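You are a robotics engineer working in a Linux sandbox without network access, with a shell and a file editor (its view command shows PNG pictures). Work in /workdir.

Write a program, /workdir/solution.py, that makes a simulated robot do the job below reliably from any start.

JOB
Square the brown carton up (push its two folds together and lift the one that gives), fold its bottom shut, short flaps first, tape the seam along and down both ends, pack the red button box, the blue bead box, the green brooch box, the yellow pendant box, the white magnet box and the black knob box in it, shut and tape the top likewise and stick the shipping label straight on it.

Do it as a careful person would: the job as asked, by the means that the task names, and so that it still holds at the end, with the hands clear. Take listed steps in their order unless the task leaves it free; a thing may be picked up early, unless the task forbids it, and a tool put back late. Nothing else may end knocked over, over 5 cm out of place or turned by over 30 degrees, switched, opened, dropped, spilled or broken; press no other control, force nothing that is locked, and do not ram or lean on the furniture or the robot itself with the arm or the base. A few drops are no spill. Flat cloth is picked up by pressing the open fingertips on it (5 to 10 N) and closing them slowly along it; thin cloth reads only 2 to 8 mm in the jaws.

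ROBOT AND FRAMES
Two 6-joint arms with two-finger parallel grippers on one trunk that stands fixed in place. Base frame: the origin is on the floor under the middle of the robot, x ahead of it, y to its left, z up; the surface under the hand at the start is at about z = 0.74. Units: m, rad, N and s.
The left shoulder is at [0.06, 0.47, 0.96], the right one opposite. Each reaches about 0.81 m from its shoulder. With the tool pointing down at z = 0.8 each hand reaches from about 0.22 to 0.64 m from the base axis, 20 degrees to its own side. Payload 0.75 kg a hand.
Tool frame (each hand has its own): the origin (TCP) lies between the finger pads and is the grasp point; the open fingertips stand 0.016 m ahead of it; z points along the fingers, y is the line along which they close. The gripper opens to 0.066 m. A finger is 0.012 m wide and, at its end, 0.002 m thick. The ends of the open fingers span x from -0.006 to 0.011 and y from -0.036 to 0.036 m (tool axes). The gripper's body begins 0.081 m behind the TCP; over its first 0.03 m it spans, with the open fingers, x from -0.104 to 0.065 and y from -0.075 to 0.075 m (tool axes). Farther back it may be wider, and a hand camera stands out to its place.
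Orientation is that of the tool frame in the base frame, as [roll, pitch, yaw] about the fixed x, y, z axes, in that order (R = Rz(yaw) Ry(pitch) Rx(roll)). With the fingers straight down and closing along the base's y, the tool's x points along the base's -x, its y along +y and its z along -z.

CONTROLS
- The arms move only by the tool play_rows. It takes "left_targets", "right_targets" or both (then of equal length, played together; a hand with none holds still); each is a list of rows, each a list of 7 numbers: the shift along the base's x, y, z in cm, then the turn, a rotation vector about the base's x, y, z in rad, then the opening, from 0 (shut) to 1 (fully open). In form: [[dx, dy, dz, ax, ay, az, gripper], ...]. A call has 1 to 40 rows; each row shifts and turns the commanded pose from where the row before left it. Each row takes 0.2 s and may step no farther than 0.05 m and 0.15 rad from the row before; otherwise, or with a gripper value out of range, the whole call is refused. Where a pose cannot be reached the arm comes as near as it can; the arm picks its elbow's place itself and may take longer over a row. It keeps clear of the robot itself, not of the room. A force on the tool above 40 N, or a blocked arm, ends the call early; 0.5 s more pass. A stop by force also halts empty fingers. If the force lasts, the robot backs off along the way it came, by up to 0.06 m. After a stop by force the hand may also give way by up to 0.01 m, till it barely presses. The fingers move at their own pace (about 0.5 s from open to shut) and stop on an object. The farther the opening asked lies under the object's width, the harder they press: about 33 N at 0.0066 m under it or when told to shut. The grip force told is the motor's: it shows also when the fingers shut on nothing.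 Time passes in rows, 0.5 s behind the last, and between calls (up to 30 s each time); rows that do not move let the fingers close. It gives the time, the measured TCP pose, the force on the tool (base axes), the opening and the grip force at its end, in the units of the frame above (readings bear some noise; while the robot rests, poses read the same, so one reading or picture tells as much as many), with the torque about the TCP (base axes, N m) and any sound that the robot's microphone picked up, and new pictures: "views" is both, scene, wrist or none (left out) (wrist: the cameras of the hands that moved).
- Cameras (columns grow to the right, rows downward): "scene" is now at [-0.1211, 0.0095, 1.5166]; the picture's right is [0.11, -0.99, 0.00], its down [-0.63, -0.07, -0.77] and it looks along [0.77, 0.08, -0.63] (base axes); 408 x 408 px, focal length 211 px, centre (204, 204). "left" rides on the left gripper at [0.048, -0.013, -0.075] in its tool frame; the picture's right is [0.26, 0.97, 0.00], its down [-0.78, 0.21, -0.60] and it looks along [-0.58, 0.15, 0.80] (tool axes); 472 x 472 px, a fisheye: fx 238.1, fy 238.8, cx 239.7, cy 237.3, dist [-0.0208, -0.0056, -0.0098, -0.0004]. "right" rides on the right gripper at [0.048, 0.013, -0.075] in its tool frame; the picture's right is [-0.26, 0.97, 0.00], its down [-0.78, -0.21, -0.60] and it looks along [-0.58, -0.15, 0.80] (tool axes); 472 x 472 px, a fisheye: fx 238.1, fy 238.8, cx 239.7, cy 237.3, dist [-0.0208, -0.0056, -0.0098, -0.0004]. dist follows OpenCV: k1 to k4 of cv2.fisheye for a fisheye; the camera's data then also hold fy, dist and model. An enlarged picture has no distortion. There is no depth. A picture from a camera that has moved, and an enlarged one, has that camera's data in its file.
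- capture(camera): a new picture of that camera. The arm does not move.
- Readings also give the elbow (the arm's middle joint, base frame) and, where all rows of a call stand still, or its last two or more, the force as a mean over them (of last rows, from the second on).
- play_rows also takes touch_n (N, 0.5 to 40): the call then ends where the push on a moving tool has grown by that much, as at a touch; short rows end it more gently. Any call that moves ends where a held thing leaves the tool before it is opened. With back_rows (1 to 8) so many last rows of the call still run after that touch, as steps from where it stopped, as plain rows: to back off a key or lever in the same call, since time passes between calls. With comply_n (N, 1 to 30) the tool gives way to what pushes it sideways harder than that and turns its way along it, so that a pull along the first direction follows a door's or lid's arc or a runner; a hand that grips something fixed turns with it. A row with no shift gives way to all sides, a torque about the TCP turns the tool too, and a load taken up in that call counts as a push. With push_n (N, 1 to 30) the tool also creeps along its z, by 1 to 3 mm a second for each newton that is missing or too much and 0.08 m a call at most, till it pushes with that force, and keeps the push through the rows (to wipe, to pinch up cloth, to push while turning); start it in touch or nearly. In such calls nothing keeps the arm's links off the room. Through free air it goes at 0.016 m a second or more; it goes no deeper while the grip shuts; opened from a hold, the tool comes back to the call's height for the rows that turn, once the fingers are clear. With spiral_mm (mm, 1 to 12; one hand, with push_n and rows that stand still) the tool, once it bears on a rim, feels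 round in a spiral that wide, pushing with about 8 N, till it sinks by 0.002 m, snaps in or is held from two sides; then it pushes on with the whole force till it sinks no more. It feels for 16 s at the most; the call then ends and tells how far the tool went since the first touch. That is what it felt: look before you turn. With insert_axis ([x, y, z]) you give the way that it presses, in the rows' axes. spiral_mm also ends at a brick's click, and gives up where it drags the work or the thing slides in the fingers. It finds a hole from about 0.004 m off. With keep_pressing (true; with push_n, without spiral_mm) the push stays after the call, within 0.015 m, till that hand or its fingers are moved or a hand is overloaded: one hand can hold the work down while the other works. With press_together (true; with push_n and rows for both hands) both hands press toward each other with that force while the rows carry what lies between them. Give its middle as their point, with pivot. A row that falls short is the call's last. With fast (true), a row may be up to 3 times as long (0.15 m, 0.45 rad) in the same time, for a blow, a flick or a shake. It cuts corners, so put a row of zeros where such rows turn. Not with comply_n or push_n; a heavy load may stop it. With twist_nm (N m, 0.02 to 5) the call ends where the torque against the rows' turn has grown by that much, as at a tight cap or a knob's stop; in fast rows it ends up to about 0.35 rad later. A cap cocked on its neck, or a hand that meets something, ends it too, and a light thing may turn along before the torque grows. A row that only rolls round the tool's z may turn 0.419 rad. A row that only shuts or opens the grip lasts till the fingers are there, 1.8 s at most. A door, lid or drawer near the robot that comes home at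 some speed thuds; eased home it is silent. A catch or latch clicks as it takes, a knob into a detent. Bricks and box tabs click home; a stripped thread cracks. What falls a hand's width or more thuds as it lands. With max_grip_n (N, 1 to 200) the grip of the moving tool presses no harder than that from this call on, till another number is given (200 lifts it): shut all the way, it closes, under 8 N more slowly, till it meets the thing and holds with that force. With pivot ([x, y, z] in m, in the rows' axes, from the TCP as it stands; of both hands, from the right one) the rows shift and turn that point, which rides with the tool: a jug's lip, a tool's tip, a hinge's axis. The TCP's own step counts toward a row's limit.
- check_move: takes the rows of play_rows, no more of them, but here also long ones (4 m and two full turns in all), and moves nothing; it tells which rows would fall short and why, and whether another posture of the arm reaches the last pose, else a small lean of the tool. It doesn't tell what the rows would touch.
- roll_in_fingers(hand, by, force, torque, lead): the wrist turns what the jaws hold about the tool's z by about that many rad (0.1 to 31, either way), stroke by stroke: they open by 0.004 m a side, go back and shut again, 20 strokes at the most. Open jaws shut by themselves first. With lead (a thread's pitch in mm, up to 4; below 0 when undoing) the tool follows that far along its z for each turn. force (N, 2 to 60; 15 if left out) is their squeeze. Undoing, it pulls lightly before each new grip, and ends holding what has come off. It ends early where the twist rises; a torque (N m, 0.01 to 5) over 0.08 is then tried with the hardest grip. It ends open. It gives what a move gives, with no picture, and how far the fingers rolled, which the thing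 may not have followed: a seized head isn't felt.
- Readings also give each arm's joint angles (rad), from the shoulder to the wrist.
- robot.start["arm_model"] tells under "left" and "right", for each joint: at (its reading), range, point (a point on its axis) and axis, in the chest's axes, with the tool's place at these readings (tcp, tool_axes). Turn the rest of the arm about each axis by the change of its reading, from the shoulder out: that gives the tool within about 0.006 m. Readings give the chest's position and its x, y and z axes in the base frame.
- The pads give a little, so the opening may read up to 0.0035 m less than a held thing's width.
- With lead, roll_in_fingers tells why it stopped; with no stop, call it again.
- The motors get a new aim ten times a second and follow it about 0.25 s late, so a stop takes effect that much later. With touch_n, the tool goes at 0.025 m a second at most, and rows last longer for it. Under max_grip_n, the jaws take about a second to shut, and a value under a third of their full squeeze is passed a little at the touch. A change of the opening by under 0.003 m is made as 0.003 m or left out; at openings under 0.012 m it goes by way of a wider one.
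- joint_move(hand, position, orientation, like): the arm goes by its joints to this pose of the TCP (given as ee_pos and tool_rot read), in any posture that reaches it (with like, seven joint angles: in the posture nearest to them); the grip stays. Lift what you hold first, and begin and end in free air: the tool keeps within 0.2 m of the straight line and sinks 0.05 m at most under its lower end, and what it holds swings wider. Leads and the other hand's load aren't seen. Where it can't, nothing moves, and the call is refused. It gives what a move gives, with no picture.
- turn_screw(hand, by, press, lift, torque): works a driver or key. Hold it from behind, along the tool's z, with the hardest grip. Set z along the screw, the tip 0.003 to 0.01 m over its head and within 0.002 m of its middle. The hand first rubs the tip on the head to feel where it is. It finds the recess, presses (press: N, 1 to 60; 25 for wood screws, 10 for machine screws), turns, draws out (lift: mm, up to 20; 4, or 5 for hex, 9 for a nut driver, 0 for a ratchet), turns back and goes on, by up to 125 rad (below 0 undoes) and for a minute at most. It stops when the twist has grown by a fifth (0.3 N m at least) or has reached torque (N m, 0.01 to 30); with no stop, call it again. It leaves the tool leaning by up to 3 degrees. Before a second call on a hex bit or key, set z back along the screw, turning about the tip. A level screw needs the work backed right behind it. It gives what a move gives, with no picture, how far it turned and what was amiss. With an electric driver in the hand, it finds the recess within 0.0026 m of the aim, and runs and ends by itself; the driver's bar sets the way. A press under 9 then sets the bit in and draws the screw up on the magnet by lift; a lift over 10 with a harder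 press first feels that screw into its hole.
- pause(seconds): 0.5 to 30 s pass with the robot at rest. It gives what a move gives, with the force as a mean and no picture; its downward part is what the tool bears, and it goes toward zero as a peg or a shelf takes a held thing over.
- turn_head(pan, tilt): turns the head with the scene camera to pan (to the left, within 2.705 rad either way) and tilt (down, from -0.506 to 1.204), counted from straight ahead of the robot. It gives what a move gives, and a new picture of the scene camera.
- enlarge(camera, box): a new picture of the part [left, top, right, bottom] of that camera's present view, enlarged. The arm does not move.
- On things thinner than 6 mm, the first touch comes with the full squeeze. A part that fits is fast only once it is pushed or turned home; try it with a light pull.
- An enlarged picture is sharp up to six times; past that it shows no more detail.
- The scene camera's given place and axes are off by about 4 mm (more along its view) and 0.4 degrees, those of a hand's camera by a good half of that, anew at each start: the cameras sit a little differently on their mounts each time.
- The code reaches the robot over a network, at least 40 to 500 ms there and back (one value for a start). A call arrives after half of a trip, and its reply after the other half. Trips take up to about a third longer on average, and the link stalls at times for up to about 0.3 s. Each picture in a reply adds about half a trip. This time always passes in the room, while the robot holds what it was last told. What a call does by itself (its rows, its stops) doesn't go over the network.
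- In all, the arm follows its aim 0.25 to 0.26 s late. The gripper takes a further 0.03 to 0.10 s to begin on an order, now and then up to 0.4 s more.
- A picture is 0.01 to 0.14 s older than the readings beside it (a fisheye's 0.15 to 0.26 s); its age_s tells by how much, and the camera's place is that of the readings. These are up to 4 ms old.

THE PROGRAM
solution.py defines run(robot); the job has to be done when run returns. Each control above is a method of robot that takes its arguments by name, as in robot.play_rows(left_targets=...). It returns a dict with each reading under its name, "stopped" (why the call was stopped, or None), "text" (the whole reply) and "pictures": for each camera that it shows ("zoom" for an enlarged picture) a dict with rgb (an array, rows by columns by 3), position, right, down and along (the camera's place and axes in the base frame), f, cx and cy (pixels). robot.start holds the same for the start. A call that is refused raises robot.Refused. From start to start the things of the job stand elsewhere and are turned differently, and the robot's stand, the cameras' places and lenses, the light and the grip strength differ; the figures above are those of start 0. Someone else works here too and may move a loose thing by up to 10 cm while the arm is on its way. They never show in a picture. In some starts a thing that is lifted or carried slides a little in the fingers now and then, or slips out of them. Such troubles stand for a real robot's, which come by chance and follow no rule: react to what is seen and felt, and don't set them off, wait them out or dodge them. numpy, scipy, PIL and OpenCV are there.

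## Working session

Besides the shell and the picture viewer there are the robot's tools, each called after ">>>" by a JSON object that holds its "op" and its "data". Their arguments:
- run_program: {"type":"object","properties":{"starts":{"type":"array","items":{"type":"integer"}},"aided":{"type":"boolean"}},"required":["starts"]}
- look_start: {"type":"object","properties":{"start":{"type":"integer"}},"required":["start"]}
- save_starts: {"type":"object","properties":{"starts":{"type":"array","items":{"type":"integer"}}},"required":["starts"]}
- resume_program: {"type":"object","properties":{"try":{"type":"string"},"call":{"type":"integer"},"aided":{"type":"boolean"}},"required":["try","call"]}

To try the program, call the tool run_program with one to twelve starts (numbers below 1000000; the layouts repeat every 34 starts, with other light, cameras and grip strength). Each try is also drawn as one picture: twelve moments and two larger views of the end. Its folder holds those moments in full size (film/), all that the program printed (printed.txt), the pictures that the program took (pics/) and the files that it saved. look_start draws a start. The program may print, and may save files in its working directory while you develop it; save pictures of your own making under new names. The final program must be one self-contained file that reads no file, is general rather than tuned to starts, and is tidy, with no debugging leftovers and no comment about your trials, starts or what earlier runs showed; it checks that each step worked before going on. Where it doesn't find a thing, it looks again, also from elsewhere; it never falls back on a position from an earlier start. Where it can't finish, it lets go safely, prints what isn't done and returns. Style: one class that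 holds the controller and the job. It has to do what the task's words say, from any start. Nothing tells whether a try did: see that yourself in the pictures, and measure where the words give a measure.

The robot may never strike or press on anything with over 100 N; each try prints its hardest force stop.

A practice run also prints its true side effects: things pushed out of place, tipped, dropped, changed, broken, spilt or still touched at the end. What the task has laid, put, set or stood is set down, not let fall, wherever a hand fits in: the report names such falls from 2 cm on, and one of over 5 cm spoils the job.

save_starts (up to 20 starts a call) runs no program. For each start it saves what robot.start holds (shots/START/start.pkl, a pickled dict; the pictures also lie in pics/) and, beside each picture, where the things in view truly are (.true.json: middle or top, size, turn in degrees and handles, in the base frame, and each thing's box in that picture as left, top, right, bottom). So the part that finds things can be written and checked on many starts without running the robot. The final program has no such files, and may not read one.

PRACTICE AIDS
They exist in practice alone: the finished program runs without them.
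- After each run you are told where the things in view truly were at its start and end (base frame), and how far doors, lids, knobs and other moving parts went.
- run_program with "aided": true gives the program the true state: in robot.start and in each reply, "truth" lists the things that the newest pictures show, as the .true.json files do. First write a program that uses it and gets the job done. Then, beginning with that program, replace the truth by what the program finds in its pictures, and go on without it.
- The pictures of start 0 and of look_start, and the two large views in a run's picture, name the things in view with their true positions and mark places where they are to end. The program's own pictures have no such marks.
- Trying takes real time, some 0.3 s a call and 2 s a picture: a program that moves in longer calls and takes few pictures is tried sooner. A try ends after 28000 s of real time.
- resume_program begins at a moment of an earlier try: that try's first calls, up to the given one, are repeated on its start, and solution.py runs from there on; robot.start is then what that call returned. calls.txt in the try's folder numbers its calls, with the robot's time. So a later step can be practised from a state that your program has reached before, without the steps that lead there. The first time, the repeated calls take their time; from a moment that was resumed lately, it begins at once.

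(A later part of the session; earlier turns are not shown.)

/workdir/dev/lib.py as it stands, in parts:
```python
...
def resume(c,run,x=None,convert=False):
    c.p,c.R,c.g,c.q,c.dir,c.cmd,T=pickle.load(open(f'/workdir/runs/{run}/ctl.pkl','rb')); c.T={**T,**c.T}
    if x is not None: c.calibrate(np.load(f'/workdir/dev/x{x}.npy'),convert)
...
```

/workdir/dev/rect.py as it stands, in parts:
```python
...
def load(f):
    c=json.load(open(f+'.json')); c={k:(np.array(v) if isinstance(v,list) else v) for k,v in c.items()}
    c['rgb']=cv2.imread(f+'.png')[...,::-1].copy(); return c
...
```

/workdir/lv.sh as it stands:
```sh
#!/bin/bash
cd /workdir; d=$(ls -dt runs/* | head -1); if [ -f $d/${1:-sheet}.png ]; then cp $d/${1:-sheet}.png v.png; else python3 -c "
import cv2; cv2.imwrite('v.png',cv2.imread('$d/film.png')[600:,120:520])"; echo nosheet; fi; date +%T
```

```bash
cd /workdir && cat dev/sq.py dev/fold.py dev/e21.py dev/e16.py
```

```text
UP=V(0,0,1)
def tipw(P,R,g=1):
    """waypoint that puts the leading corner of the fingertips at P"""
    return (P-R@V(-.006,0,.016),R,g)
def go2(c,L,**k): return c.go(left=[x[0] for x in L],right=[x[1] for x in L],**k)
def slide(c,M,yaw,M2,yaw2):
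    def at(M,yaw,z):
        u=V(-np.sin(yaw*D),np.cos(yaw*D),0); P=V(M[0],M[1],z)
        return tipw(P+.11*u,aim(yaw-90,20)),tipw(P-.11*u,aim(yaw+90,20))
    go2(c,[at(M,yaw,.85)],say=False); go2(c,[at(M,yaw,.775)],fix=1,say=False)
    go2(c,[at(M,yaw,.746)],free=False,step=.01,say=False); go2(c,[at(M2,yaw2,.746)],free=False,step=.008,n=4,say=False)
    go2(c,[at(M2,yaw2,.79)],step=.01,say=False)
def open5(c):
    x=.465
    RL=aim(-90,15); RR=aim(90,15)
    c.go(left=(V(x,.222,.85),RL,1),right=(V(x,-.166,.85),RR,1),say=False)
    c.go(left=(V(x,.222,.785),RL,1),right=(V(x,-.166,.785),RR,1),fix=1,say=False)
    c.go(left=(V(x,.222,.758),RL,1),right=(V(x,-.166,.759),RR,1),free=False,step=.01,say=False)
    c.go(left=(V(x,.208,.758),RL,1),right=(V(x,-.148,.759),RR,1),step=.005,free=False,say=False)
    for a in (10,30):
        t=a*D
        c.go(right=(V(x,-.005-.142*np.cos(t),.757+.142*np.sin(t)),aim(90,15+a/3),1),left=(V(x,.208+a*.00005,.758),aim(-90,15+min(a,60)/3),1),step=.008,free=False,say=False)
def square(c,C,yaw,goal,top=150):
    u=V(-np.sin(yaw*D),np.cos(yaw*D),0)
    A0=V(C[0],C[1],.745)-.105*u
    def at(th,over,dz=0,back=0):
        psi=45*D*np.clip((th-60)/90,0,1); t=np.pi-th*D+psi
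        w=np.cos(t)*u+np.sin(t)*UP; f=np.cos(psi)*u+np.sin(psi)*UP
        B=.21*f; Cc=.15*w
        k=np.clip((th-30)/60,0,1); A=A0*(1-k)+k*(V(*goal,.745)-.105*u)
        d=unit(B-Cc); lean=15+30*np.clip(th/90,0,1)
        return tipw(A+B-d*over/2+UP*dz,aim(yaw-90,lean)),tipw(A+Cc+d*over/2+UP*dz,aim(yaw+90,lean))
    for seq in ((45,60),(75,),(90,),(105,),(120,),(135,),(top,),(135,120),(105,90)):
        go2(c,[at(a,.025 if seq[0]<=seq[-1] else .012) for a in seq],free=False,step=.012); c.state()
        if seq[-1] in (120,top): c.zoom(V(.43,0.02,.85),.28)
    go2(c,[at(90,-.06,.01)],free=False,step=.012); c.state(); c.zoom(V(.43,0.02,.85),.28)
def turn(c,M,yaw,a0,a1,M2,yaw2=None,g=.55,half=.109,top=.9,lean=42):
    """two-hand squeeze on the end walls, roll about the long axis from a0 to a1 (hand angles)"""
    yaw2=yaw if yaw2 is None else yaw2
    def at(M,yaw,a,o):
        Z=Rz(yaw*D); u=Z@V(0,1,0)
        return tipw(M+u*(half-o/2),Z@Ry(a*D)@aim(-90,lean),g),tipw(M-u*(half-o/2),Z@Ry(a*D)@aim(90,lean),g)
    u=Rz(yaw*D)@V(0,1,0)
    go2(c,[at(M,yaw,a0,-.04)],fix=1,say=False); over=.02
    for i in range(3):
        go2(c,[at(M,yaw,a0,over)],free=False,step=.008,hold=1)
        d=(c.pos('left')-c.p['left']-c.pos('right')+c.p['right'])@u
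        if d>.015: break
        over+=.02-d
    H=V(M[0],M[1],top); H2=V(M2[0],M2[1],top)
    go2(c,[at(H,yaw,a0,over)]+[at(H+(H2-H)*t,yaw+(yaw2-yaw)*t,a0+(a1-a0)*t,over) for t in(.25,.5,.75,1)],free=False,step=.015,turn=.08); c.state()
    go2(c,[at(M2,yaw2,a1,over)],free=False,step=.01); c.state()
    go2(c,[at(M2,yaw2,a1,-.02)],free=False,step=.01,say=False); c.state()
def stand(c,h,M,F,M2,yaw2,lean=15,off=.04):
    """M tube centre lying, F centre of the upper flap; pinch it and stand the tube at M2"""
    s=SG[h]; G=F+V(-.008,-s*off,0); R0=Ry(-90*D)@aim(90*s,lean)
    c.one(h,(G-.07*R0[:,2]+V(0,0,.05),R0,.6),joint=True,say=False)
    c.one(h,(G-.05*R0[:,2],R0,.6),fix=1,say=False); c.one(h,(G,R0,.6),fix=1)
    c.one(h,(None,None,0),hold=4,free=False); c.state()
    W=[]
    for t in np.linspace(0,1,7)[1:]:
        Q=Rz(yaw2*t*D)@Ry(95*D*t); Mt=M+(M2-M)*t; Mt[2]=.74+.075*np.cos(t*np.pi/2)+.123*np.sin(t*np.pi/2)+.025*min(1,3*t)
        W.append((Mt+Q@(G-M),Q@R0,0))
    c.one(h,W,step=.015,turn=.08); c.state(); c.zoom(M2,.25)
    Q=Rz(yaw2*D)@Ry(90*D); P=V(M2[0],M2[1],.861)+Q@(G-M)
    c.one(h,(P,Q@R0,0),step=.008,free=False); c.one(h,(None,None,.6),hold=3,free=False,say=False)
    c.one(h,(P-.06*(Q@R0)[:,2],None,.6),say=False); c.state(); c.zoom(M2,.25)
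import os; MOCK=os.getcwd()=="/tmp/mock"
def axes(phi): return V(np.cos(phi*D),np.sin(phi*D),0),V(np.sin(phi*D),-np.cos(phi*D),0)
def tip(P,R,g): return (P-.016*R[:,2],R,g)
def where(c,C=None,phi=None):
    if MOCK and C is not None: return C,phi
    c.state(); t=c.T['inside']; return V(t['top'][0],t['top'][1],0),t['yaw']+180
def short(c,h,C,phi,zh):
    s=-SG[h]; u,v=axes(phi); H=C+s*.103*u+zh*UP
    def at(a,r=.05,out=0):
        t=a*D; lean=45-15*np.clip((a-60)/60,0,1)
        d=np.cos(t)*UP-s*np.sin(t)*u; o=s*np.cos(t)*u+np.sin(t)*UP
        return tip(H+.005*v+r*d+o*(.004+out),aim(phi+90+90*s,lean),1)
    c.one(h,at(0,.11,.04),joint=True,say=False); c.one(h,at(0,.05,.025),fix=1,say=False)
    for seq in((0,15,30,45),(60,75),(90,105),(120,135),(120,105,90,60,30)):
        c.one(h,[at(a) for a in seq],free=False,step=.012); c.state()
    c.one(h,at(0,.11,.06),say=False)
def pinch(c,h,C,phi,zh):
    s=-SG[h]; u,v=axes(phi); R=aim(phi+90+90*s,30); G=C+.075*v+s*.04*u+(zh+.05)*UP
    c.one(h,(G-.07*R[:,2],R,.6),joint=True,say=False,fix=1); c.one(h,(G,R,.6),fix=1,say=False)
    c.one(h,(None,None,0),hold=4,free=False)
def unpinch(c,h):
    c.one(h,(None,None,.6),hold=3,free=False,say=False); c.one(h,(c.p[h]-.07*c.R[h][:,2],None,.6),say=False)
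def carry(c,h,C,phi,C2,phi2):
    p,R=c.p[h],c.R[h]; W=[]
    for t in np.linspace(0,1,6):
        Q=Rz((phi2-phi)*t*D); W.append((C+(C2-C)*t+Q@(p-C)+.015*UP,Q@R,0))
    c.one(h,W+[(W[-1][0]-.015*UP,None,0)],step=.015,turn=.08,free=False)
def longs(c,C,phi,zh):
    u,v=axes(phi)
    def at(a,r=.052,out=0,gl=0):
        t=a*D; w=[]
        for s,R,g in((1,aim(phi+180,30),gl),(-1,aim(phi-90,45),1)):
            d=np.cos(t)*UP-s*np.sin(t)*v; o=s*np.cos(t)*v+np.sin(t)*UP
            w.append(tip(C+zh*UP+s*.073*v+r*d+o*(.004+out),R,g))
        return w
    a=at(0,.11,.03); c.go(left=a[0],right=a[1],joint=True,say=False); go2(c,[at(0,.055,.025)],fix=1,say=False)
    for seq in((0,15),(30,45),(60,75),(90,)):
        go2(c,[at(a,.055-.012*a/90) for a in seq],free=False,step=.012); c.state(); c.zoom(C+.92*UP,.2)
    go2(c,[at(90,.043,-.01)],free=False,step=.012); c.state()
    RL=aim(phi+180,30); P=C+(zh+.004)*UP
    c.go(left=[tip(P+.06*u+.03*v+.012*UP,RL,0),tip(P+.07*u+.012*UP,RL,1),tip(P+.07*u-.012*UP,RL,1)],free=False,step=.008,n=3); c.state(); c.zoom(C+.92*UP,.2)
    c.go(right=at(60,.11,.05)[1],say=False); c.state(); c.zoom(C+.92*UP,.2)
def gunpose(c):
    c.take(c.robot.capture(camera='scene')); t=c.T['red tape gun']; R=c.rot('right'); p=c.pos('right')
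    a=np.array(t['centre']); b=np.array(t['handles'][0])
    print('   gun',a,b,t['yaw'],t['tilt'],'in tool',R.T@(a-p),R.T@(b-p)); return t
def main(c):
    resume(c,'033_start4',4,True); C,phi=where(c); u,v=axes(phi); zh=.912
    H=C-.073*v+zh*UP; R0=aim(phi+180,45); G=tip(H+.066*u-.002*v+.0*UP,R0,0)[0]
    c.go(left=(G-.1*R0[:,2]+.03*UP,R0,.45),say=False); c.go(left=(G-.07*R0[:,2]+.02*UP,R0,.45),fix=1,say=False)
    c.go(left=[(G+.025*UP,R0,.45),(G,R0,.45)],free=False,step=.012); c.state()
    c.go(left=(None,None,0),hold=4,free=False); c.state(); c.zoom(C+.92*UP,.22)
    unpinch(c,'right'); c.go(right=(V(.42,-.15,1.05),aim(86,45),.4),say=False)
    K=C-.103*u+(zh-.004)*UP
    def at(a,r=.042,out=0):
        t=a*D; return tip(K+.015*v+r*(np.cos(t)*UP+np.sin(t)*u)+(.007+out)*(np.sin(t)*UP-np.cos(t)*u),aim(phi,45),.4)
    c.go(right=at(0,.055,.025),fix=1,say=False)
    for seq in((0,15,30,45),(60,75,90,105)):
        c.go(right=[at(a,.055-.015*a/105) for a in seq],free=False,step=.012); c.state()
    def rot(a,g=0,back=0):
        Q=mat(u*a*D); return (H+Q@(G-H-back*R0[:,2]),Q@R0,g)
    for seq in((10,20),(30,),(40,),(50,)):
        c.go(left=[rot(a) for a in seq],free=False,step=.012,turn=.08); c.state()
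    c.zoom(C+.92*UP,.22)
    c.go(right=[at(60,.05,.02),at(20,.09,.04)],step=.015); c.state()
    K=C+.073*v+zh*UP
    def at(a,r=.05,out=0):
        t=a*D; return tip(K-.03*u+r*(np.cos(t)*UP-np.sin(t)*v)+(.008+out)*(np.sin(t)*UP+np.cos(t)*v),aim(phi,45),0)
    c.go(right=[tip(K-.12*u+.12*UP,aim(phi,45),0),tip(K-.1*u+.1*UP+.03*v,aim(phi,45),0),at(0,.055,.02)],fix=1,say=False)
    for seq in((0,15,30),(45,60),(75,90),(100,),(75,45,30)):
        c.go(right=[at(a,.055-.01*a/90) for a in seq],free=False,step=.012); c.state()
        if seq[-1] in(100,30): c.zoom(C+.92*UP,.22)
    c.dump()
def stand2(c,h,M,F,M2,yaw2,lean=30,off=.04):
    s=SG[h]; G=F+V(-.008,-s*off,0); R0=Ry(-90*D)@aim(90*s,lean)
    c.one(h,(G-.07*R0[:,2]+V(0,0,.05),R0,.6),joint=True,say=False)
    c.one(h,(G-.05*R0[:,2],R0,.6),fix=1,say=False); c.one(h,(G,R0,.6),fix=1,say=False)
    c.one(h,(None,None,0),hold=4,free=False,say=False)
    W=[]
    for t in np.linspace(0,1,7)[1:]:
        Q=Rz(yaw2*t*D)@Ry(92*D*t); Mt=M+(M2-M)*t; Mt[2]=.74+.075*np.cos(t*np.pi/2)+.123*np.sin(t*np.pi/2)+.025*min(1,3*t)
        W.append((Mt+Q@(G-M),Q@R0,0))
    c.one(h,W,step=.015,turn=.08,say=False)
    Q=Rz(yaw2*D)@Ry(90*D); P=V(M2[0],M2[1],.870)+Q@(G-M)
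    c.one(h,(P,Q@R0,0),step=.008,free=False); c.state()
def main(c):
    resume(c,'027_start4')
    c.go(left=(V(.4,.28,.95),aim(-60,20),1),right=(V(.33,-.17,.98),aim(60,30),1),say=False)
    stand2(c,'right',V(.448,.036,.815),V(.363,.015,.89),V(.40,.04,.863),0)
    c.dump('ctl0.pkl')
    B=np.array(c.T['back wall']['centre']); yaw=c.T['brown carton']['yaw']*D; n=V(-np.cos(yaw),-np.sin(yaw),0); m=V(n[1],-n[0],0); azn=np.degrees(np.arctan2(n[1],n[0]))
    H=V(B[0],B[1],.912)+.103*n-.075*m
    def at(a,r=.05,out=0,off=.012):
        t=a*D; lean=45-15*np.clip((a-60)/60,0,1)
        d=np.cos(t)*UP-np.sin(t)*n; o=np.cos(t)*n+np.sin(t)*UP
        R=aim(azn+180,lean); return (H+off*m+r*d+o*(.004+out)-.016*R[:,2],R,1)
    c.go(left=at(0,.11,.06),joint=True,say=False)
    c.go(left=at(0,.05,.05),fix=1,say=False)
    for seq in((0,),(10,),(20,),(30,45),(60,75),(90,),(75,60,45,30,15),(30,45,60,75,90,105),(120,),(135,),(120,105,90,75,60,45,30)):
        c.go(left=[at(a) for a in seq],free=False,step=.012); c.state()
        if seq[-1] in(90,135,30,15,10): c.zoom(V(.4,.04,.92),.22)
    c.dump()
```

>>> {"op": "resume_program", "data": {"try": "033_start4", "call": 70, "aided": true}}

```text
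start 4: the program ran to its end; ended at 108 s after 43 calls; force stops 1, the hardest at 40 N; side effects: carton is still touched; carton front bottom is still touched; carton left bottom is still touched; picture: runs/040_start4/film.png
truly, at the start (base frame, m): red button box middle [0.395, 0.397, 0.769], turned -87.0 degrees; brown carton inside top [0.423, 0.1, 0.818], turned -90.0 degrees; blue bead box middle [0.395, 0.303, 0.769], turned -94.0 degrees; green brooch box middle [0.485, 0.397, 0.769], turned -89.0 degrees; yellow pendant box middle [0.485, 0.303, 0.769], turned -87.0 degrees; white magnet box middle [0.575, 0.397, 0.769], turned -94.0 degrees; black knob box middle [0.575, 0.303, 0.769], turned -89.0 degrees; shipping label middle [0.5, -0.407, 0.827], turned -90.0 degrees; brown carton back bottom flap middle [0.379, -0.05, 0.751], turned to 0.0 degrees (shut 90.0, open 0.0); brown carton front bottom flap middle [0.379, 0.1, 0.742], turned to 0.0 degrees (shut 90.0, open 0.0); brown carton left bottom flap middle [0.383, 0.13, 0.748], turned to 0.0 degrees (shut 90.0, open 0.0); brown carton back wall middle [0.466, -0.05, 0.751], turned to 178.0 degrees (shut 90.0, open 0.0); brown carton left wall middle [0.465, 0.13, 0.748], turned to 2.0 degrees (shut 90.0, open 0.0); brown carton back top flap middle [0.552, -0.05, 0.751], turned to 0.0 degrees (shut 90.0, open 0.0); brown carton front top flap middle [0.552, 0.1, 0.742], turned to 0.0 degrees (shut 90.0, open 0.0); brown carton left top flap middle [0.548, 0.13, 0.748], turned to 0.0 degrees (shut 90.0, open 0.0)
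truly, at the end (base frame, m): brown carton middle [0.315, 0.035, 0.864], turned -98.0 degrees; red button box middle [0.395, 0.397, 0.769], turned -87.0 degrees; brown carton inside top [0.391, 0.023, 0.906], turned -98.0 degrees; blue bead box middle [0.395, 0.303, 0.769], turned -94.0 degrees; green brooch box middle [0.485, 0.397, 0.769], turned -89.0 degrees; yellow pendant box middle [0.485, 0.303, 0.769], turned -87.0 degrees; white magnet box middle [0.575, 0.397, 0.769], turned -94.0 degrees; black knob box middle [0.575, 0.303, 0.769], turned -89.0 degrees; shipping label middle [0.5, -0.407, 0.827], turned -90.0 degrees; brown carton back bottom flap middle [0.443, 0.022, 0.941], turned to 40.8 degrees (shut 90.0, open 0.0); brown carton left bottom flap middle [0.403, 0.094, 0.908], turned to 91.0 degrees (shut 90.0, open 0.0); brown carton front bottom flap middle [0.344, 0.03, 0.937], turned to 50.8 degrees (shut 90.0, open 0.0); brown carton left wall middle [0.407, 0.132, 0.864], turned to 92.1 degrees (shut 90.0, open 0.0); brown carton right bottom flap middle [0.38, -0.041, 0.909], turned to 88.6 degrees (shut 90.0, open 0.0); brown carton back wall middle [0.467, 0.018, 0.864], turned to 87.9 degrees (shut 90.0, open 0.0); brown carton right wall middle [0.376, -0.079, 0.864], turned to 92.1 degrees (shut 90.0, open 0.0)
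truly, parts that move: brown carton back bottom flap turns from 90 (shut) to 0 (open) degrees: 0 at the start, -1.6 to 83 on the way, 40.8 at the end; brown carton front bottom flap turns from 90 (shut) to 0 (open) degrees: 0 at the start, 0 to 50.8 on the way, 50.8 at the end; brown carton left bottom flap turns from 90 (shut) to 0 (open) degrees: 0 at the start, 0 to 129.2 on the way, 91 at the end; brown carton back wall turns from 90 (shut) to 0 (open) degrees: 178 at the start, 45 to 178 on the way, 87.9 at the end; brown carton left wall turns from 90 (shut) to 0 (open) degrees: 2 at the start, 2 to 135 on the way, 92.1 at the end; brown carton back top flap turns from 90 (shut) to 0 (open) degrees: 0 at the start, -0.1 to 1.1 on the way, -0.1 at the end; brown carton front top flap turns from 90 (shut) to 0 (open) degrees: 0 at the start, 0 to 1.4 on the way, 0.5 at the end; brown carton left top flap turns from 90 (shut) to 0 (open) degrees: 0 at the start, 0 to 0 on the way, 0 at the end
=92 fbf=1 in[0.4, 0.029, 0.906] -94.0 lbf=73 lw=88 rbf=-0 rw=88
t75 l[329 111 927] e[-2 -1  3] r0.5 F[ 2 -1  5] w29.2/0
    C[0.322, 0.033, 0.864] yaw-93.0 tilt90 bbf=1 bw=92 fbf=1 in[0.399, 0.029, 0.906] -93.0 lbf=93 lw=88 rbf=-0 rw=88
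t77 l[328 111 925] e[-3 -1  2] r0.4 F[ 0 -1  6] w2.6/33
    C[0.323, 0.033, 0.864] yaw-94.0 tilt90 bbf=2 bw=92 fbf=0 in[0.4, 0.027, 0.906] -94.0 lbf=89 lw=88 rbf=-0 rw=88
t86 r[414 -62 958] e[ 5 -5 -1] r0.7 F[ -6 -10   2] w26.3/0
    C[0.325, 0.033, 0.864] yaw-93.0 tilt90 bbf=1 bw=88 fbf=0 in[0.401, 0.029, 0.906] -93.0 lbf=84 lw=92 rbf=36 rw=92
t88 r[412 -47 922] e[ 2 -1  6] r0.9 F[2 3 7] w26.3/0
    C[0.325, 0.033, 0.864] yaw-93.0 tilt90 bbf=1 bw=88 fbf=0 in[0.401, 0.029, 0.906] -93.0 lbf=85 lw=92 rbf=100 rw=92
t90 l[340 114 932] e[6 3 8] r4.7 F[-4  5  9] w3.3/33
    C[0.328, 0.036, 0.87] yaw-95.0 tilt92 bbf=-1 bw=87 fbf=11 in[0.407, 0.03, 0.909] -95.0 lbf=86 lw=92 rbf=106 rw=92
t91 l[346 115 934] e[ 9  4 11] r4.7 F[-4  8 12] w3.7/33
    C[0.329, 0.038, 0.873] yaw-96.0 tilt93 bbf=-1 bw=87 fbf=20 in[0.408, 0.03, 0.91] -96.0 lbf=88 lw=93 rbf=106 rw=93
t92 l[339 113 924] e[1 3 2] r1.6 F[-6  5  3] w4.1/33
    C[0.321, 0.037, 0.864] yaw-97.0 tilt90 bbf=-1 bw=88 fbf=37 in[0.397, 0.028, 0.906] -97.0 lbf=91 lw=92 rbf=105 rw=92
t94 l[340 111 923] e[0 0 2] r1.6 F[-6  5  4] w4.4/33
    C[0.319, 0.034, 0.865] yaw-96.0 tilt90 bbf=-1 bw=88 fbf=47 in[0.396, 0.026, 0.907] -96.0 lbf=93 lw=92 rbf=105 rw=92
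t96 r[ 407 -102 1009] e[  1  -3 -11] r1.4 F[ 1  1 -4] w26.3/0
    C[0.32, 0.034, 0.866] yaw-96.0 tilt91 bbf=-1 fbf=48 in[0.397, 0.026, 0.907] -96.0 lbf=93 ltf=0 lw=92 rbf=89 rw=92
t101 r[460 -20 971] e[ 8 -4 -2] r1.0 F[12  4  4] w0.0/23
    C[0.315, 0.035, 0.864] yaw-98.0 tilt90 bbf=21 bw=88 fbf=50 in[0.391, 0.024, 0.906] -98.0 lbf=91 lw=92 rbf=89 rw=92
t103 r[442 -19 963] e[10 -4  8] r1.9 F[13  6  7] w0.0/23
    C[0.314, 0.035, 0.864] yaw-99.0 tilt90 bbf=36 bw=88 fbf=51 in[0.39, 0.023, 0.906] -99.0 lbf=91 lw=92 rbf=89 rw=92
t104 r[431 -17 945] e[ 6 -3 14] r2.2 F[6 1 9] w0.0/23
    C[0.314, 0.035, 0.864] yaw-99.0 tilt90 bbf=68 bw=88 fbf=51 in[0.39, 0.023, 0.906] -99.0 lbf=91 lw=92 rbf=89 rw=92
t105 r[429 -14 936] e[ 3  0 13] r1.7 F[ 4  2 10] w0.0/23
    C[0.314, 0.035, 0.864] yaw-99.0 tilt90 bbf=82 bw=88 fbf=51 in[0.39, 0.023, 0.906] -99.0 lbf=91 lw=92 rbf=89 rw=92
t107 r[451 -17 970] e[ 0 -1 -2] r0.4 F[-8 -6 -1] w0.0/23
    C[0.315, 0.035, 0.864] yaw-98.0 tilt90 bbf=41 bw=88 fbf=51 in[0.391, 0.023, 0.906] -98.0 lbf=91 lw=92 rbf=89 rw=92
```

```bash
cd /workdir && ./lv.sh; cat runs/040_start4/printed.txt | head -40
```

```text
14:26:56
    C[0.323, 0.034, 0.864] yaw-94.0 tilt90 bbf=1 bw=92 fbf=1 in[0.4, 0.029, 0.906] -94.0 lbf=73 lw=88 rbf=-0 rw=88
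t75 l[329 111 927] e[-2 -1  3] r0.5 F[ 2 -1  5] w29.2/0
    C[0.322, 0.033, 0.864] yaw-93.0 tilt90 bbf=1 bw=92 fbf=1 in[0.399, 0.029, 0.906] -93.0 lbf=93 lw=88 rbf=-0 rw=88
t77 l[328 111 925] e[-3 -1  2] r0.4 F[ 0 -1  6] w2.6/33
    C[0.323, 0.033, 0.864] yaw-94.0 tilt90 bbf=2 bw=92 fbf=0 in[0.4, 0.027, 0.906] -94.0 lbf=89 lw=88 rbf=-0 rw=88
t86 r[414 -62 958] e[ 5 -5 -1] r0.7 F[ -6 -10   2] w26.3/0
    C[0.325, 0.033, 0.864] yaw-93.0 tilt90 bbf=1 bw=88 fbf=0 in[0.401, 0.029, 0.906] -93.0 lbf=84 lw=92 rbf=36 rw=92
t88 r[412 -47 922] e[ 2 -1  6] r0.9 F[2 3 7] w26.3/0
    C[0.325, 0.033, 0.864] yaw-93.0 tilt90 bbf=1 bw=88 fbf=0 in[0.401, 0.029, 0.906] -93.0 lbf=85 lw=92 rbf=100 rw=92
t90 l[340 114 932] e[6 3 8] r4.7 F[-4  5  9] w3.3/33
    C[0.328, 0.036, 0.87] yaw-95.0 tilt92 bbf=-1 bw=87 fbf=11 in[0.407, 0.03, 0.909] -95.0 lbf=86 lw=92 rbf=106 rw=92
t91 l[346 115 934] e[ 9  4 11] r4.7 F[-4  8 12] w3.7/33
    C[0.329, 0.038, 0.873] yaw-96.0 tilt93 bbf=-1 bw=87 fbf=20 in[0.408, 0.03, 0.91] -96.0 lbf=88 lw=93 rbf=106 rw=93
t92 l[339 113 924] e[1 3 2] r1.6 F[-6  5  3] w4.1/33
    C[0.321, 0.037, 0.864] yaw-97.0 tilt90 bbf=-1 bw=88 fbf=37 in[0.397, 0.028, 0.906] -97.0 lbf=91 lw=92 rbf=105 rw=92
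t94 l[340 111 923] e[0 0 2] r1.6 F[-6  5  4] w4.4/33
    C[0.319, 0.034, 0.865] yaw-96.0 tilt90 bbf=-1 bw=88 fbf=47 in[0.396, 0.026, 0.907] -96.0 lbf=93 lw=92 rbf=105 rw=92
t96 r[ 407 -102 1009] e[  1  -3 -11] r1.4 F[ 1  1 -4] w26.3/0
    C[0.32, 0.034, 0.866] yaw-96.0 tilt91 bbf=-1 fbf=48 in[0.397, 0.026, 0.907] -96.0 lbf=93 ltf=0 lw=92 rbf=89 rw=92
t101 r[460 -20 971] e[ 8 -4 -2] r1.0 F[12  4  4] w0.0/23
    C[0.315, 0.035, 0.864] yaw-98.0 tilt90 bbf=21 bw=88 fbf=50 in[0.391, 0.024, 0.906] -98.0 lbf=91 lw=92 rbf=89 rw=92
t103 r[442 -19 963] e[10 -4  8] r1.9 F[13  6  7] w0.0/23
    C[0.314, 0.035, 0.864] yaw-99.0 tilt90 bbf=36 bw=88 fbf=51 in[0.39, 0.023, 0.906] -99.0 lbf=91 lw=92 rbf=89 rw=92
t104 r[431 -17 945] e[ 6 -3 14] r2.2 F[6 1 9] w0.0/23
    C[0.314, 0.035, 0.864] yaw-99.0 tilt90 bbf=68 bw=88 fbf=51 in[0.39, 0.023, 0.906] -99.0 lbf=91 lw=92 rbf=89 rw=92
t105 r[429 -14 936] e[ 3  0 13] r1.7 F[ 4  2 10] w0.0/23
    C[0.314, 0.035, 0.864] yaw-99.0 tilt90 bbf=82 bw=88 fbf=51 in[0.39, 0.023, 0.906] -99.0 lbf=91 lw=92 rbf=89 rw=92
t107 r[451 -17 970] e[ 0 -1 -2] r0.4 F[-8 -6 -1] w0.0/23
    C[0.315, 0.035, 0.864] yaw-98.0 tilt90 bbf=41 bw=88 fbf=51 in[0.391, 0.023, 0.906] -98.0 lbf=91 lw=92 rbf=89 rw=92
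```

View /workdir/v.png

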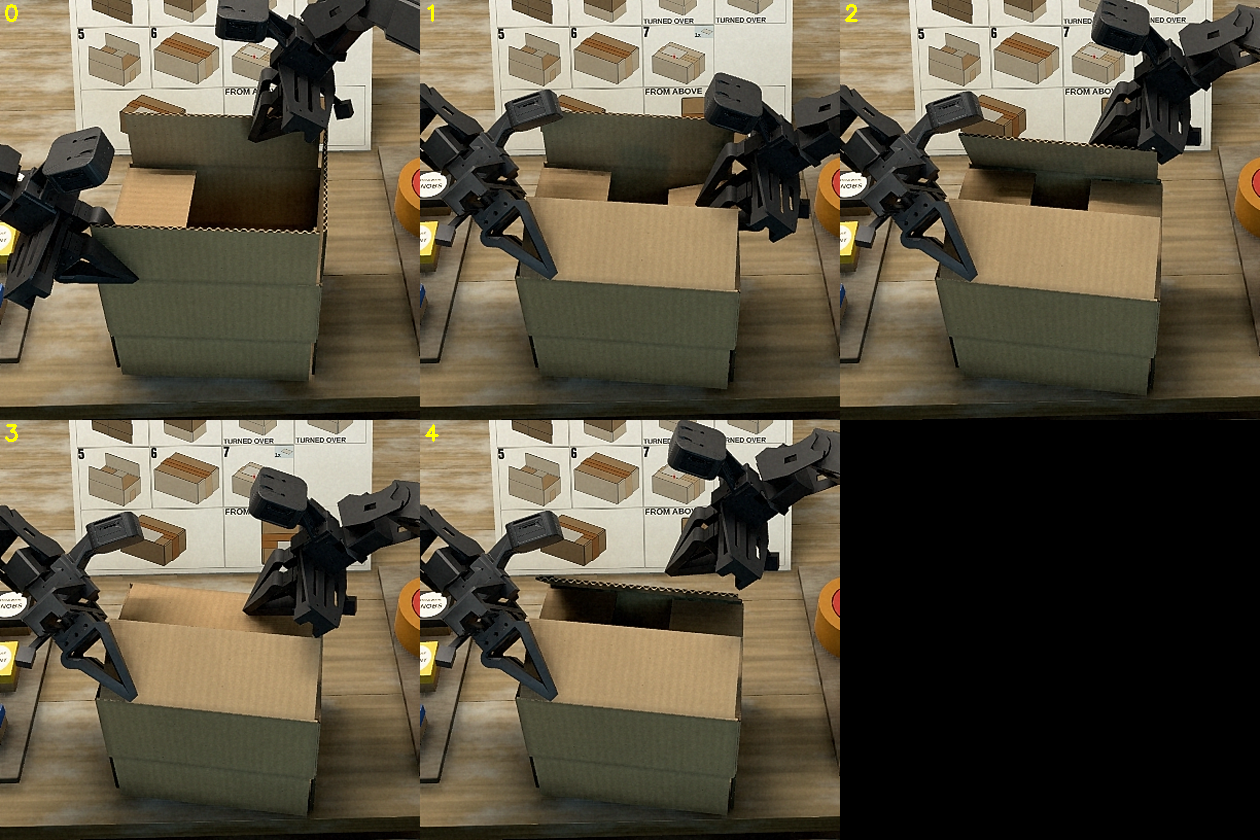

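```bash
cd /workdir
cat dev/e9.py dev/e10.py dev/mock.py; tail -3 runs/040_start4/calls.txt; python3 -c "
import json
for t in json.load(open('shots/4/pics/000_scene.true.json')) if False else []: print(t)
"; ls shots/4 shots/4/* | head -20
```

```text
def gunpose(c):
    c.take(c.robot.capture(camera='scene')); t=c.T['red tape gun']
    print('   gun',t['centre'],t['handles'][0],t['yaw'],t['tilt'],t['foot_top_z']); return t
def main(c):
    resume(c,'012_start4'); c.shot(); c.ims=[]
    c.go(left=(V(.5,.15,.82),None,1),say=False)
    az=20; n=V(np.cos(az*D),np.sin(az*D),0); m=np.cross(V(0,0,1),n); up=V(0,0,1)
    def pose(roller,lam,beta=10*D):
        gx=-np.cos(lam*D)*up-np.sin(lam*D)*m; gz=-n; gy=np.cross(gz,gx)
        G=np.c_[gx,gy,gz]; R=G@frame(V(np.sin(beta),0,-np.cos(beta)),y=V(0,1,0))
        return roller-G@V(.185,-.045,.008),R,0
    P=V(.48,-.04,.765)
    c.go(left=(V(.54,.10,.84),aim(-115,35),1),joint=True)
    for lam in (0,-25,-38):
        c.go(right=pose(P+V(0,0,.03),lam),fix=1,say=False); gunpose(c)
        c.go(right=pose(P-V(0,0,.012),lam),free=False,step=.005,hold=3); gunpose(c)
        c.go(right=pose(P+.04*m-V(0,0,.012),lam),free=False,step=.005); c.zoom(P+.02*m+V(0,0,.01),.05,'left')
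        c.go(right=pose(P+.06*m+V(0,0,.03),lam),free=False,step=.01); c.zoom(P+.03*m+V(0,0,.02),.07,'left')
    c.cols=4;c.size=380
def gunpose(c):
    c.take(c.robot.capture(camera='scene')); t=c.T['red tape gun']
    print('   gun',t['centre'],t['handles'][0],t['yaw'],t['tilt'],t['foot_top_z']); return t
def main(c):
    resume(c,'012_start4'); c.shot(); c.ims=[]
    c.go(left=(V(.4,.38,.95),None,1),say=False)
    az=30; n=V(np.cos(az*D),np.sin(az*D),0); m=np.cross(V(0,0,1),n); up=V(0,0,1)
    def pose(roller,lam,beta=10*D):
        gx=-np.cos(lam*D)*up-np.sin(lam*D)*m; gz=-n; gy=np.cross(gz,gx)
        G=np.c_[gx,gy,gz]; R=G@frame(V(np.sin(beta),0,-np.cos(beta)),y=V(0,1,0))
        return roller-G@V(.185,-.045,.008),R,0
    for P in (V(.48,.10,.765),V(.40,-.08,.765)):
        lam=0
        c.go(right=pose(P+V(0,0,.03),lam),fix=1,say=False)
        c.go(right=pose(P-V(0,0,.032),lam),free=False,step=.005,hold=8); gunpose(c)
        c.go(right=pose(P+.05*m-V(0,0,.032),lam),free=False,step=.004)
        c.go(right=pose(P+.07*m+V(0,0,.06),lam),free=False,step=.01); c.zoom(P+.03*m+V(0,0,.02),.12)
    c.go(right=pose(V(.45,-.2,.85),0)); c.zoom(V(.46,.03,.75),.2)
    c.cols=3;c.size=400
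"""dry run: python3 dev/mock.py START [RUN]  (perfect tracking, stale truth)"""
import sys,os,runpy,io,contextlib; sys.path.insert(0,'/workdir/dev')
from lib import *
class Robot:
    class Refused(Exception): pass
    def __init__(s,start,run=None):
        st=pickle.load(open(f'/workdir/shots/{start}/start.pkl','rb')); s.pics={k:st.get(k) or st['pictures'][k] for k in('scene','left','right')}
        s.truth=[t for c in ('scene','left','right') for t in json.load(open(f'/workdir/shots/{start}/pics/000_{c}.true.json'))['things']]
        s.q={h:np.array(st[h+'_joint angles'])[[0,1,3,4,5,6]] for h in SH}; s.g={h:1 for h in SH}; s.t=0; s.n=0
        if run:
            p,R,s.g,s.q,_,_,T=pickle.load(open(f'/workdir/runs/{run}/ctl.pkl','rb'))[:7]; s.truth=list(T.values())
        s.c=_ if run else {h:fk(h,s.q[h])[:2] for h in SH}
        if run: s.q={h:iknear(h,*s.c[h],s.q[h]) for h in SH}
        pass; s.start=s.reply()
    def reply(s):
        s.n+=1; r={'stopped':None,'text':'','time_s':s.t,'truth':s.truth,'pictures':{**s.pics,'zoom':s.pics['scene']}}
        for h in SH:
            p,R=fk(h,s.q[h])[:2]; r.update({h+'_ee_pos':p,h+'_tool_rot':Rot.from_matrix(R).as_euler('xyz'),h+'_ft_force':np.zeros(3),h+'_ft_torque':np.zeros(3),h+'_grip_width':s.g[h]*.066,h+'_grasp_force':0.,h+'_joint angles':np.insert(s.q[h],2,0)})
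        return r
    def play_rows(s,**k):
        for h in SH:
            for r in k.get(h+'_targets',[]):
                p,R=s.c[h]; s.c[h]=(p+np.array(r[:3])/100,mat(r[3:6])@R); q=iknear(h,*s.c[h],s.q[h]); s.g[h]=r[6]
                if q is not None: s.q[h]=s.q[h]+np.sign(q-s.q[h])*np.maximum(np.abs(q-s.q[h])-PLAY,0)
        s.t+=.5+.2*max(len(k.get(h+'_targets',[])) for h in SH); return s.reply()
    def __getattr__(s,n): return lambda **k: s.reply()
os.makedirs('/tmp/mock',exist_ok=True); os.chdir('/tmp/mock'); r=Robot(*sys.argv[1:3])
with contextlib.redirect_stdout(io.StringIO()): runpy.run_path('/workdir/solution.py')['run'](r)
print('mock ok',round(r.t),'s',r.n,'calls')
111 107.3 s play_rows
112 107.3 s capture
113 107.5 s enlarge
shots/4/start.pkl

shots/4:
pics
start.pkl

shots/4/pics:
000_left.json
000_left.png
000_left.true.json
000_right.json
000_right.png
000_right.true.json
000_scene.json
000_scene.png
000_scene.true.json
```

```bash
cd /workdir && cat dev/e7.py dev/e8.py; python3 -c "
import json
for t in json.load(open('shots/4/pics/000_scene.true.json'))['things']:
  if 'carton' not in t['name'] and 'box' not in t['name']: print(t)
"; ls start0/pics; ls runs/012_start4
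```

```text
def gun(c):
    c.take(c.robot.capture(camera='scene')); t=c.T['red tape gun']; R=c.rot('right'); p=c.pos('right')
    a=R.T@(np.array(t['centre'])-p); b=R.T@(np.array(t['handles'][0])-p); d=a-b
    print('   gun in tool',np.round(a*1000),np.round(b*1000),'beta %.1f yaw %.1f'%(np.arctan2(d[2],-d[0])/D,np.arcsin(d[1]/np.linalg.norm(d))/D-10.25),'z',t['foot_top_z'])
    return np.arctan2(d[2],-d[0])
def main(c):
    c.go(right=(V(.38,-.27,.95),aim(0,0),1),say=False,joint=True); c.shot();c.ims.pop()
    H=np.array(c.T['red tape gun']['handles'][0])+V(.05,0,0)
    c.go(right=(H+V(0,0,.06),aim(0,0),.7),fix=1,say=False)
    c.go(right=(H+V(0,0,-.008),aim(0,0),.7),fix=1,step=.012)
    c.go(right=(None,None,0),hold=4,free=False); gun(c)
    c.go(right=(H+V(0,0,.15),None,0)); gun(c)
    c.robot.pause(seconds=10); gun(c); c.shot('right')
    # nose down, hub toward the robot/right
    az=45; n=V(np.cos(az*D),np.sin(az*D),0); m=np.cross(V(0,0,1),n); up=V(0,0,1)
    def pose(roller,lam,beta):
        gx=-np.cos(lam*D)*up-np.sin(lam*D)*m; gz=-n; gy=np.cross(gz,gx)
        G=np.c_[gx,gy,gz]; R=G@frame(V(np.sin(beta),0,-np.cos(beta)),y=V(0,1,0))
        return roller-G@V(.185,-.034,.008),R,0
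    b=gun(c)
    for lam in (0,30,60): print(ik('right',*pose(V(.46,-.05,.8),lam,b)[:2]))
    c.go(right=(V(.42,-.25,1.05),aim(20,45),0),say=False)
    c.go(right=pose(V(.46,-.08,.85),30,b),joint=True,fix=1); b=gun(c); c.zoom(V(.45,-.05,.9),.2); c.shot('right')
    c.go(left=(V(.5,.15,.79),aim(-30,30),0),say=False);c.go(left=(V(.5,.15,.758),aim(-30,30),0),free=False)
    P=V(.5,-.1,.765)
    c.go(right=pose(P+V(0,0,.02),30,b),fix=1); gun(c)
    c.go(right=pose(P-V(0,0,.006),30,b),free=False,step=.005); gun(c); c.zoom(P,.12)
    c.go(right=pose(P+.06*m-V(0,0,.006),30,b),free=False,step=.006); gun(c); c.zoom(P,.12)
    c.go(right=pose(P+.12*m-V(0,0,.006),30,b),free=False,step=.006); gun(c)
    c.go(right=pose(P+.14*m+V(0,0,.04),30,b),free=False,step=.006); gun(c); c.zoom(P+.07*m,.14); c.shot('right')
    c.dump()
def main(c):
    resume(c,'012_start4'); c.shot(); c.ims=[]
    c.go(left=(V(.5,.15,.82),None,1))
    P=V(.44,-.04,.76)
    c.go(left=(V(.52,.14,.84),aim(-110,50),1),joint=True)
    c.shot('left'); c.zoom(P,.08,'left')
    c.go(right=(c.p['right']+V(0,0,.06),None,0),step=.01,free=False);  c.zoom(P+V(0,0,.03),.1,'left')
    c.go(right=(c.p['right']+V(-.03,-.15,.05),None,0),step=.02,free=False);  c.shot('left'); c.zoom(P,.2); c.state()
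{'name': 'shipping label', 'centre': [0.5, -0.407, 0.827], 'size': [0.076, 0.114, 0.0], 'yaw': -90.0, 'tilt': 0, 'foot_top_z': [0.826, 0.828]}
000_left.json
000_left.png
000_right.json
000_right.png
000_scene.json
000_scene.png
calls.txt
ctl.pkl
film
film.png
pics
printed.txt
sheet.png
solution.py
```

```bash
cd /workdir && cat runs/012_start4/printed.txt; for r in runs/01[01]*; do echo $r; head -20 $r/printed.txt; done; cp runs/012_start4/sheet.png v.png
```

```text
t8 r[ 457 -276  773] e[-3  1  0] r0.0 F[2 1 2] w45.9/0
t9 r[ 462 -279  772] e[ 2 -2  0] r0.2 F[-7 -3  1] w45.9/0
t10 r[ 461 -278  772] e[ 1 -1 -1] r0.5 F[7 2 0] w21.8/33
   gun in tool [-43.  21.  -9.] [51.  5. -9.] beta 0.1 yaw -0.7 z [0.752, 0.81]
t12 r[ 458 -276  916] e[ -2   1 -15] r1.6 F[ 0  0 -8] w21.8/33
   gun in tool [-43.  20.  -5.] [ 50.   5. -15.] beta 5.9 yaw -1.0 z [0.871, 0.968]
   gun in tool [-43.  20.  -5.] [ 50.   5. -15.] beta 5.9 yaw -1.0 z [0.87, 0.969]
   gun in tool [-43.  20.  -5.] [ 50.   5. -15.] beta 5.9 yaw -1.0 z [0.87, 0.969]
[0.7344 0.4023 1.9302 3.0587 0.6597 0.0602]
[ 1.0068  0.4485  1.8949 -2.7236  0.7238 -0.8221]
[ 1.2088  0.6616  1.7714 -2.478   0.9205 -1.4625]
t34 r[ 422  -26 1031] e[1 4 4] r4.6 F[-3 -3 -3] w21.8/33
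t35 r[ 420  -32 1023] e[-1 -2 -4] r1.1 F[1 1 0] w21.8/33
   gun in tool [-48.   4.  -6.] [ 45. -11. -23.] beta 10.4 yaw -1.5 z [0.82, 1.149]
t40 l[504 149 768] e[ 4 -1 10] r1.1 F[-9  6 14] w0.0/26
t42 r[462 -51 963] e[ 1 -1  0] r0.2 F[-5 -5 -2] w21.8/33
   gun in tool [-49.   5.  -6.] [ 43. -10. -22.] beta 9.9 yaw -1.1 z [0.758, 1.09]
t43 r[461 -48 950] e[ 0  2 14] r2.6 F[0 1 7] w21.8/33
   gun in tool [-49.   4.  -7.] [ 44. -10. -23.] beta 10.0 yaw -1.7 z [0.748, 1.077]
t46 r[420  -7 949] e[ 2  1 13] r2.9 F[-1 -6  5] w21.8/32
   gun in tool [-48.   4.  -7.] [ 45. -12. -23.] beta 10.2 yaw -1.1 z [0.748, 1.076]
t49 r[378  36 948] e[ 2  1 12] r2.9 F[-2 -6  6] w21.8/33
   gun in tool [-46.   3.  -5.] [ 46. -12. -23.] beta 11.1 yaw -1.1 z [0.748, 1.076]
t52 r[361  50 967] e[ -1   1 -15] r1.2 F[ -1  -1 -10] w21.8/33
   gun in tool [-46.   2.  -6.] [ 47. -13. -24.] beta 10.9 yaw -1.3 z [0.765, 1.097]
runs/010_start4
t14 l[428 142 757] e[13 19 -1] r3.1 F[-3 18 13] r[416 -56 896] e[1 1 2] r0.6 F[-6 -4  2]
    bbf=0 btf=0 bw=178 fbf=0 ftf=0 in[0.414, 0.038, 0.818] -89.0 lbf=0 ltf=0 lw=2
    bbf=0 bw=178 fbf=0 ftf=0 in[0.415, 0.038, 0.818] -89.0 lbf=0 ltf=0 lw=2
Traceback (most recent call last):
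  File "solution.py", line 172, in run
    a=c.T['left wall']['now']; C=np.array(c.T['brown carton']['centre']); y0=C[1]-.105+.03
                                          ~~~^^^^^^^^^^^^^^^^
KeyError: 'brown carton'
runs/011_start4
t14 l[439 154 755] e[24 30 -3] r6.4 F[ 4 28  0] r[436 -80 904] e[ 21 -21  10] r3.0 F[-12 -34  15]
    C[0.456, 0.02, 0.746] yaw-95.0 tilt2 bbf=0 bw=81 in[0.414, 0.02, 0.823] -95.0 lbf=0 ltf=0 lw=99 rbf=-0 rw=99
    bbf=0 btf=0 bw=141 fbf=1 ftf=1 in[0.394, 0.01, 0.818] -92.0 lbf=0 ltf=0 lw=39
t23 r[436 -28 898] e[ 0  0 -3] r0.4 F[-7 -8 -1]
    bbf=0 btf=0 bw=144 fbf=1 ftf=1 in[0.394, 0.012, 0.818] -92.0 lbf=0 ltf=0 lw=36
t26 r[435 -27 890] e[-1  0 -2] r0.4 F[2 1 3]
    bbf=0 btf=0 bw=144 fbf=1 ftf=1 in[0.394, 0.012, 0.818] -92.0 lbf=0 ltf=0 lw=36
    C[0.436, 0.011, 0.742] yaw-92.0 tilt0 bbf=0 btf=0 bw=144 in[0.394, 0.012, 0.818] -92.0 lbf=0 ltf=0 lw=36
t38 r[436 -26 900] e[ 0  0 -1] r0.8 F[-7 -7 -1]
    C[0.436, 0.012, 0.742] yaw-93.0 tilt0 bbf=0 btf=0 bw=146 ftf=1 in[0.394, 0.014, 0.818] -93.0 lbf=0 ltf=0 lw=34
t42 r[435 -24 868] e[-1  2  0] r0.7 F[2 2 3]
    C[0.436, 0.012, 0.742] yaw-93.0 tilt0 bbf=0 btf=0 bw=146 fbf=1 in[0.394, 0.014, 0.818] -93.0 lbf=0 ltf=0 lw=34
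    C[0.436, 0.012, 0.742] yaw-93.0 tilt0 bbf=0 btf=0 bw=146 in[0.394, 0.014, 0.818] -93.0 lbf=0 ltf=0 lw=34
t54 r[438 -25 903] e[2 0 2] r0.9 F[-7 -8 -1]
    C[0.436, 0.014, 0.742] yaw-92.0 tilt0 bbf=0 btf=0 bw=148 ftf=1 in[0.393, 0.015, 0.819] -92.0 lbf=0 ltf=0 lw=32
t58 r[436 -24 840] e[0 0 3] r0.7 F[2 2 3]
    C[0.436, 0.017, 0.743] yaw-91.0 tilt1 bbf=0 btf=0 bw=150 ftf=1 in[0.393, 0.018, 0.819] -91.0 lbf=0 ltf=0 lw=30
    C[0.436, 0.017, 0.742] yaw-91.0 tilt0 bbf=0 btf=0 bw=149 in[0.394, 0.018, 0.818] -91.0 lbf=0 ltf=0 lw=31
t71 r[439 -19 900] e[ 3  0 -1] r0.8 F[-8 -8 -1]
    C[0.435, 0.021, 0.742] yaw-91.0 tilt0 bbf=0 btf=0 bw=150 ftf=1 in[0.393, 0.021, 0.818] -91.0 lbf=0 ltf=0 lw=30
```

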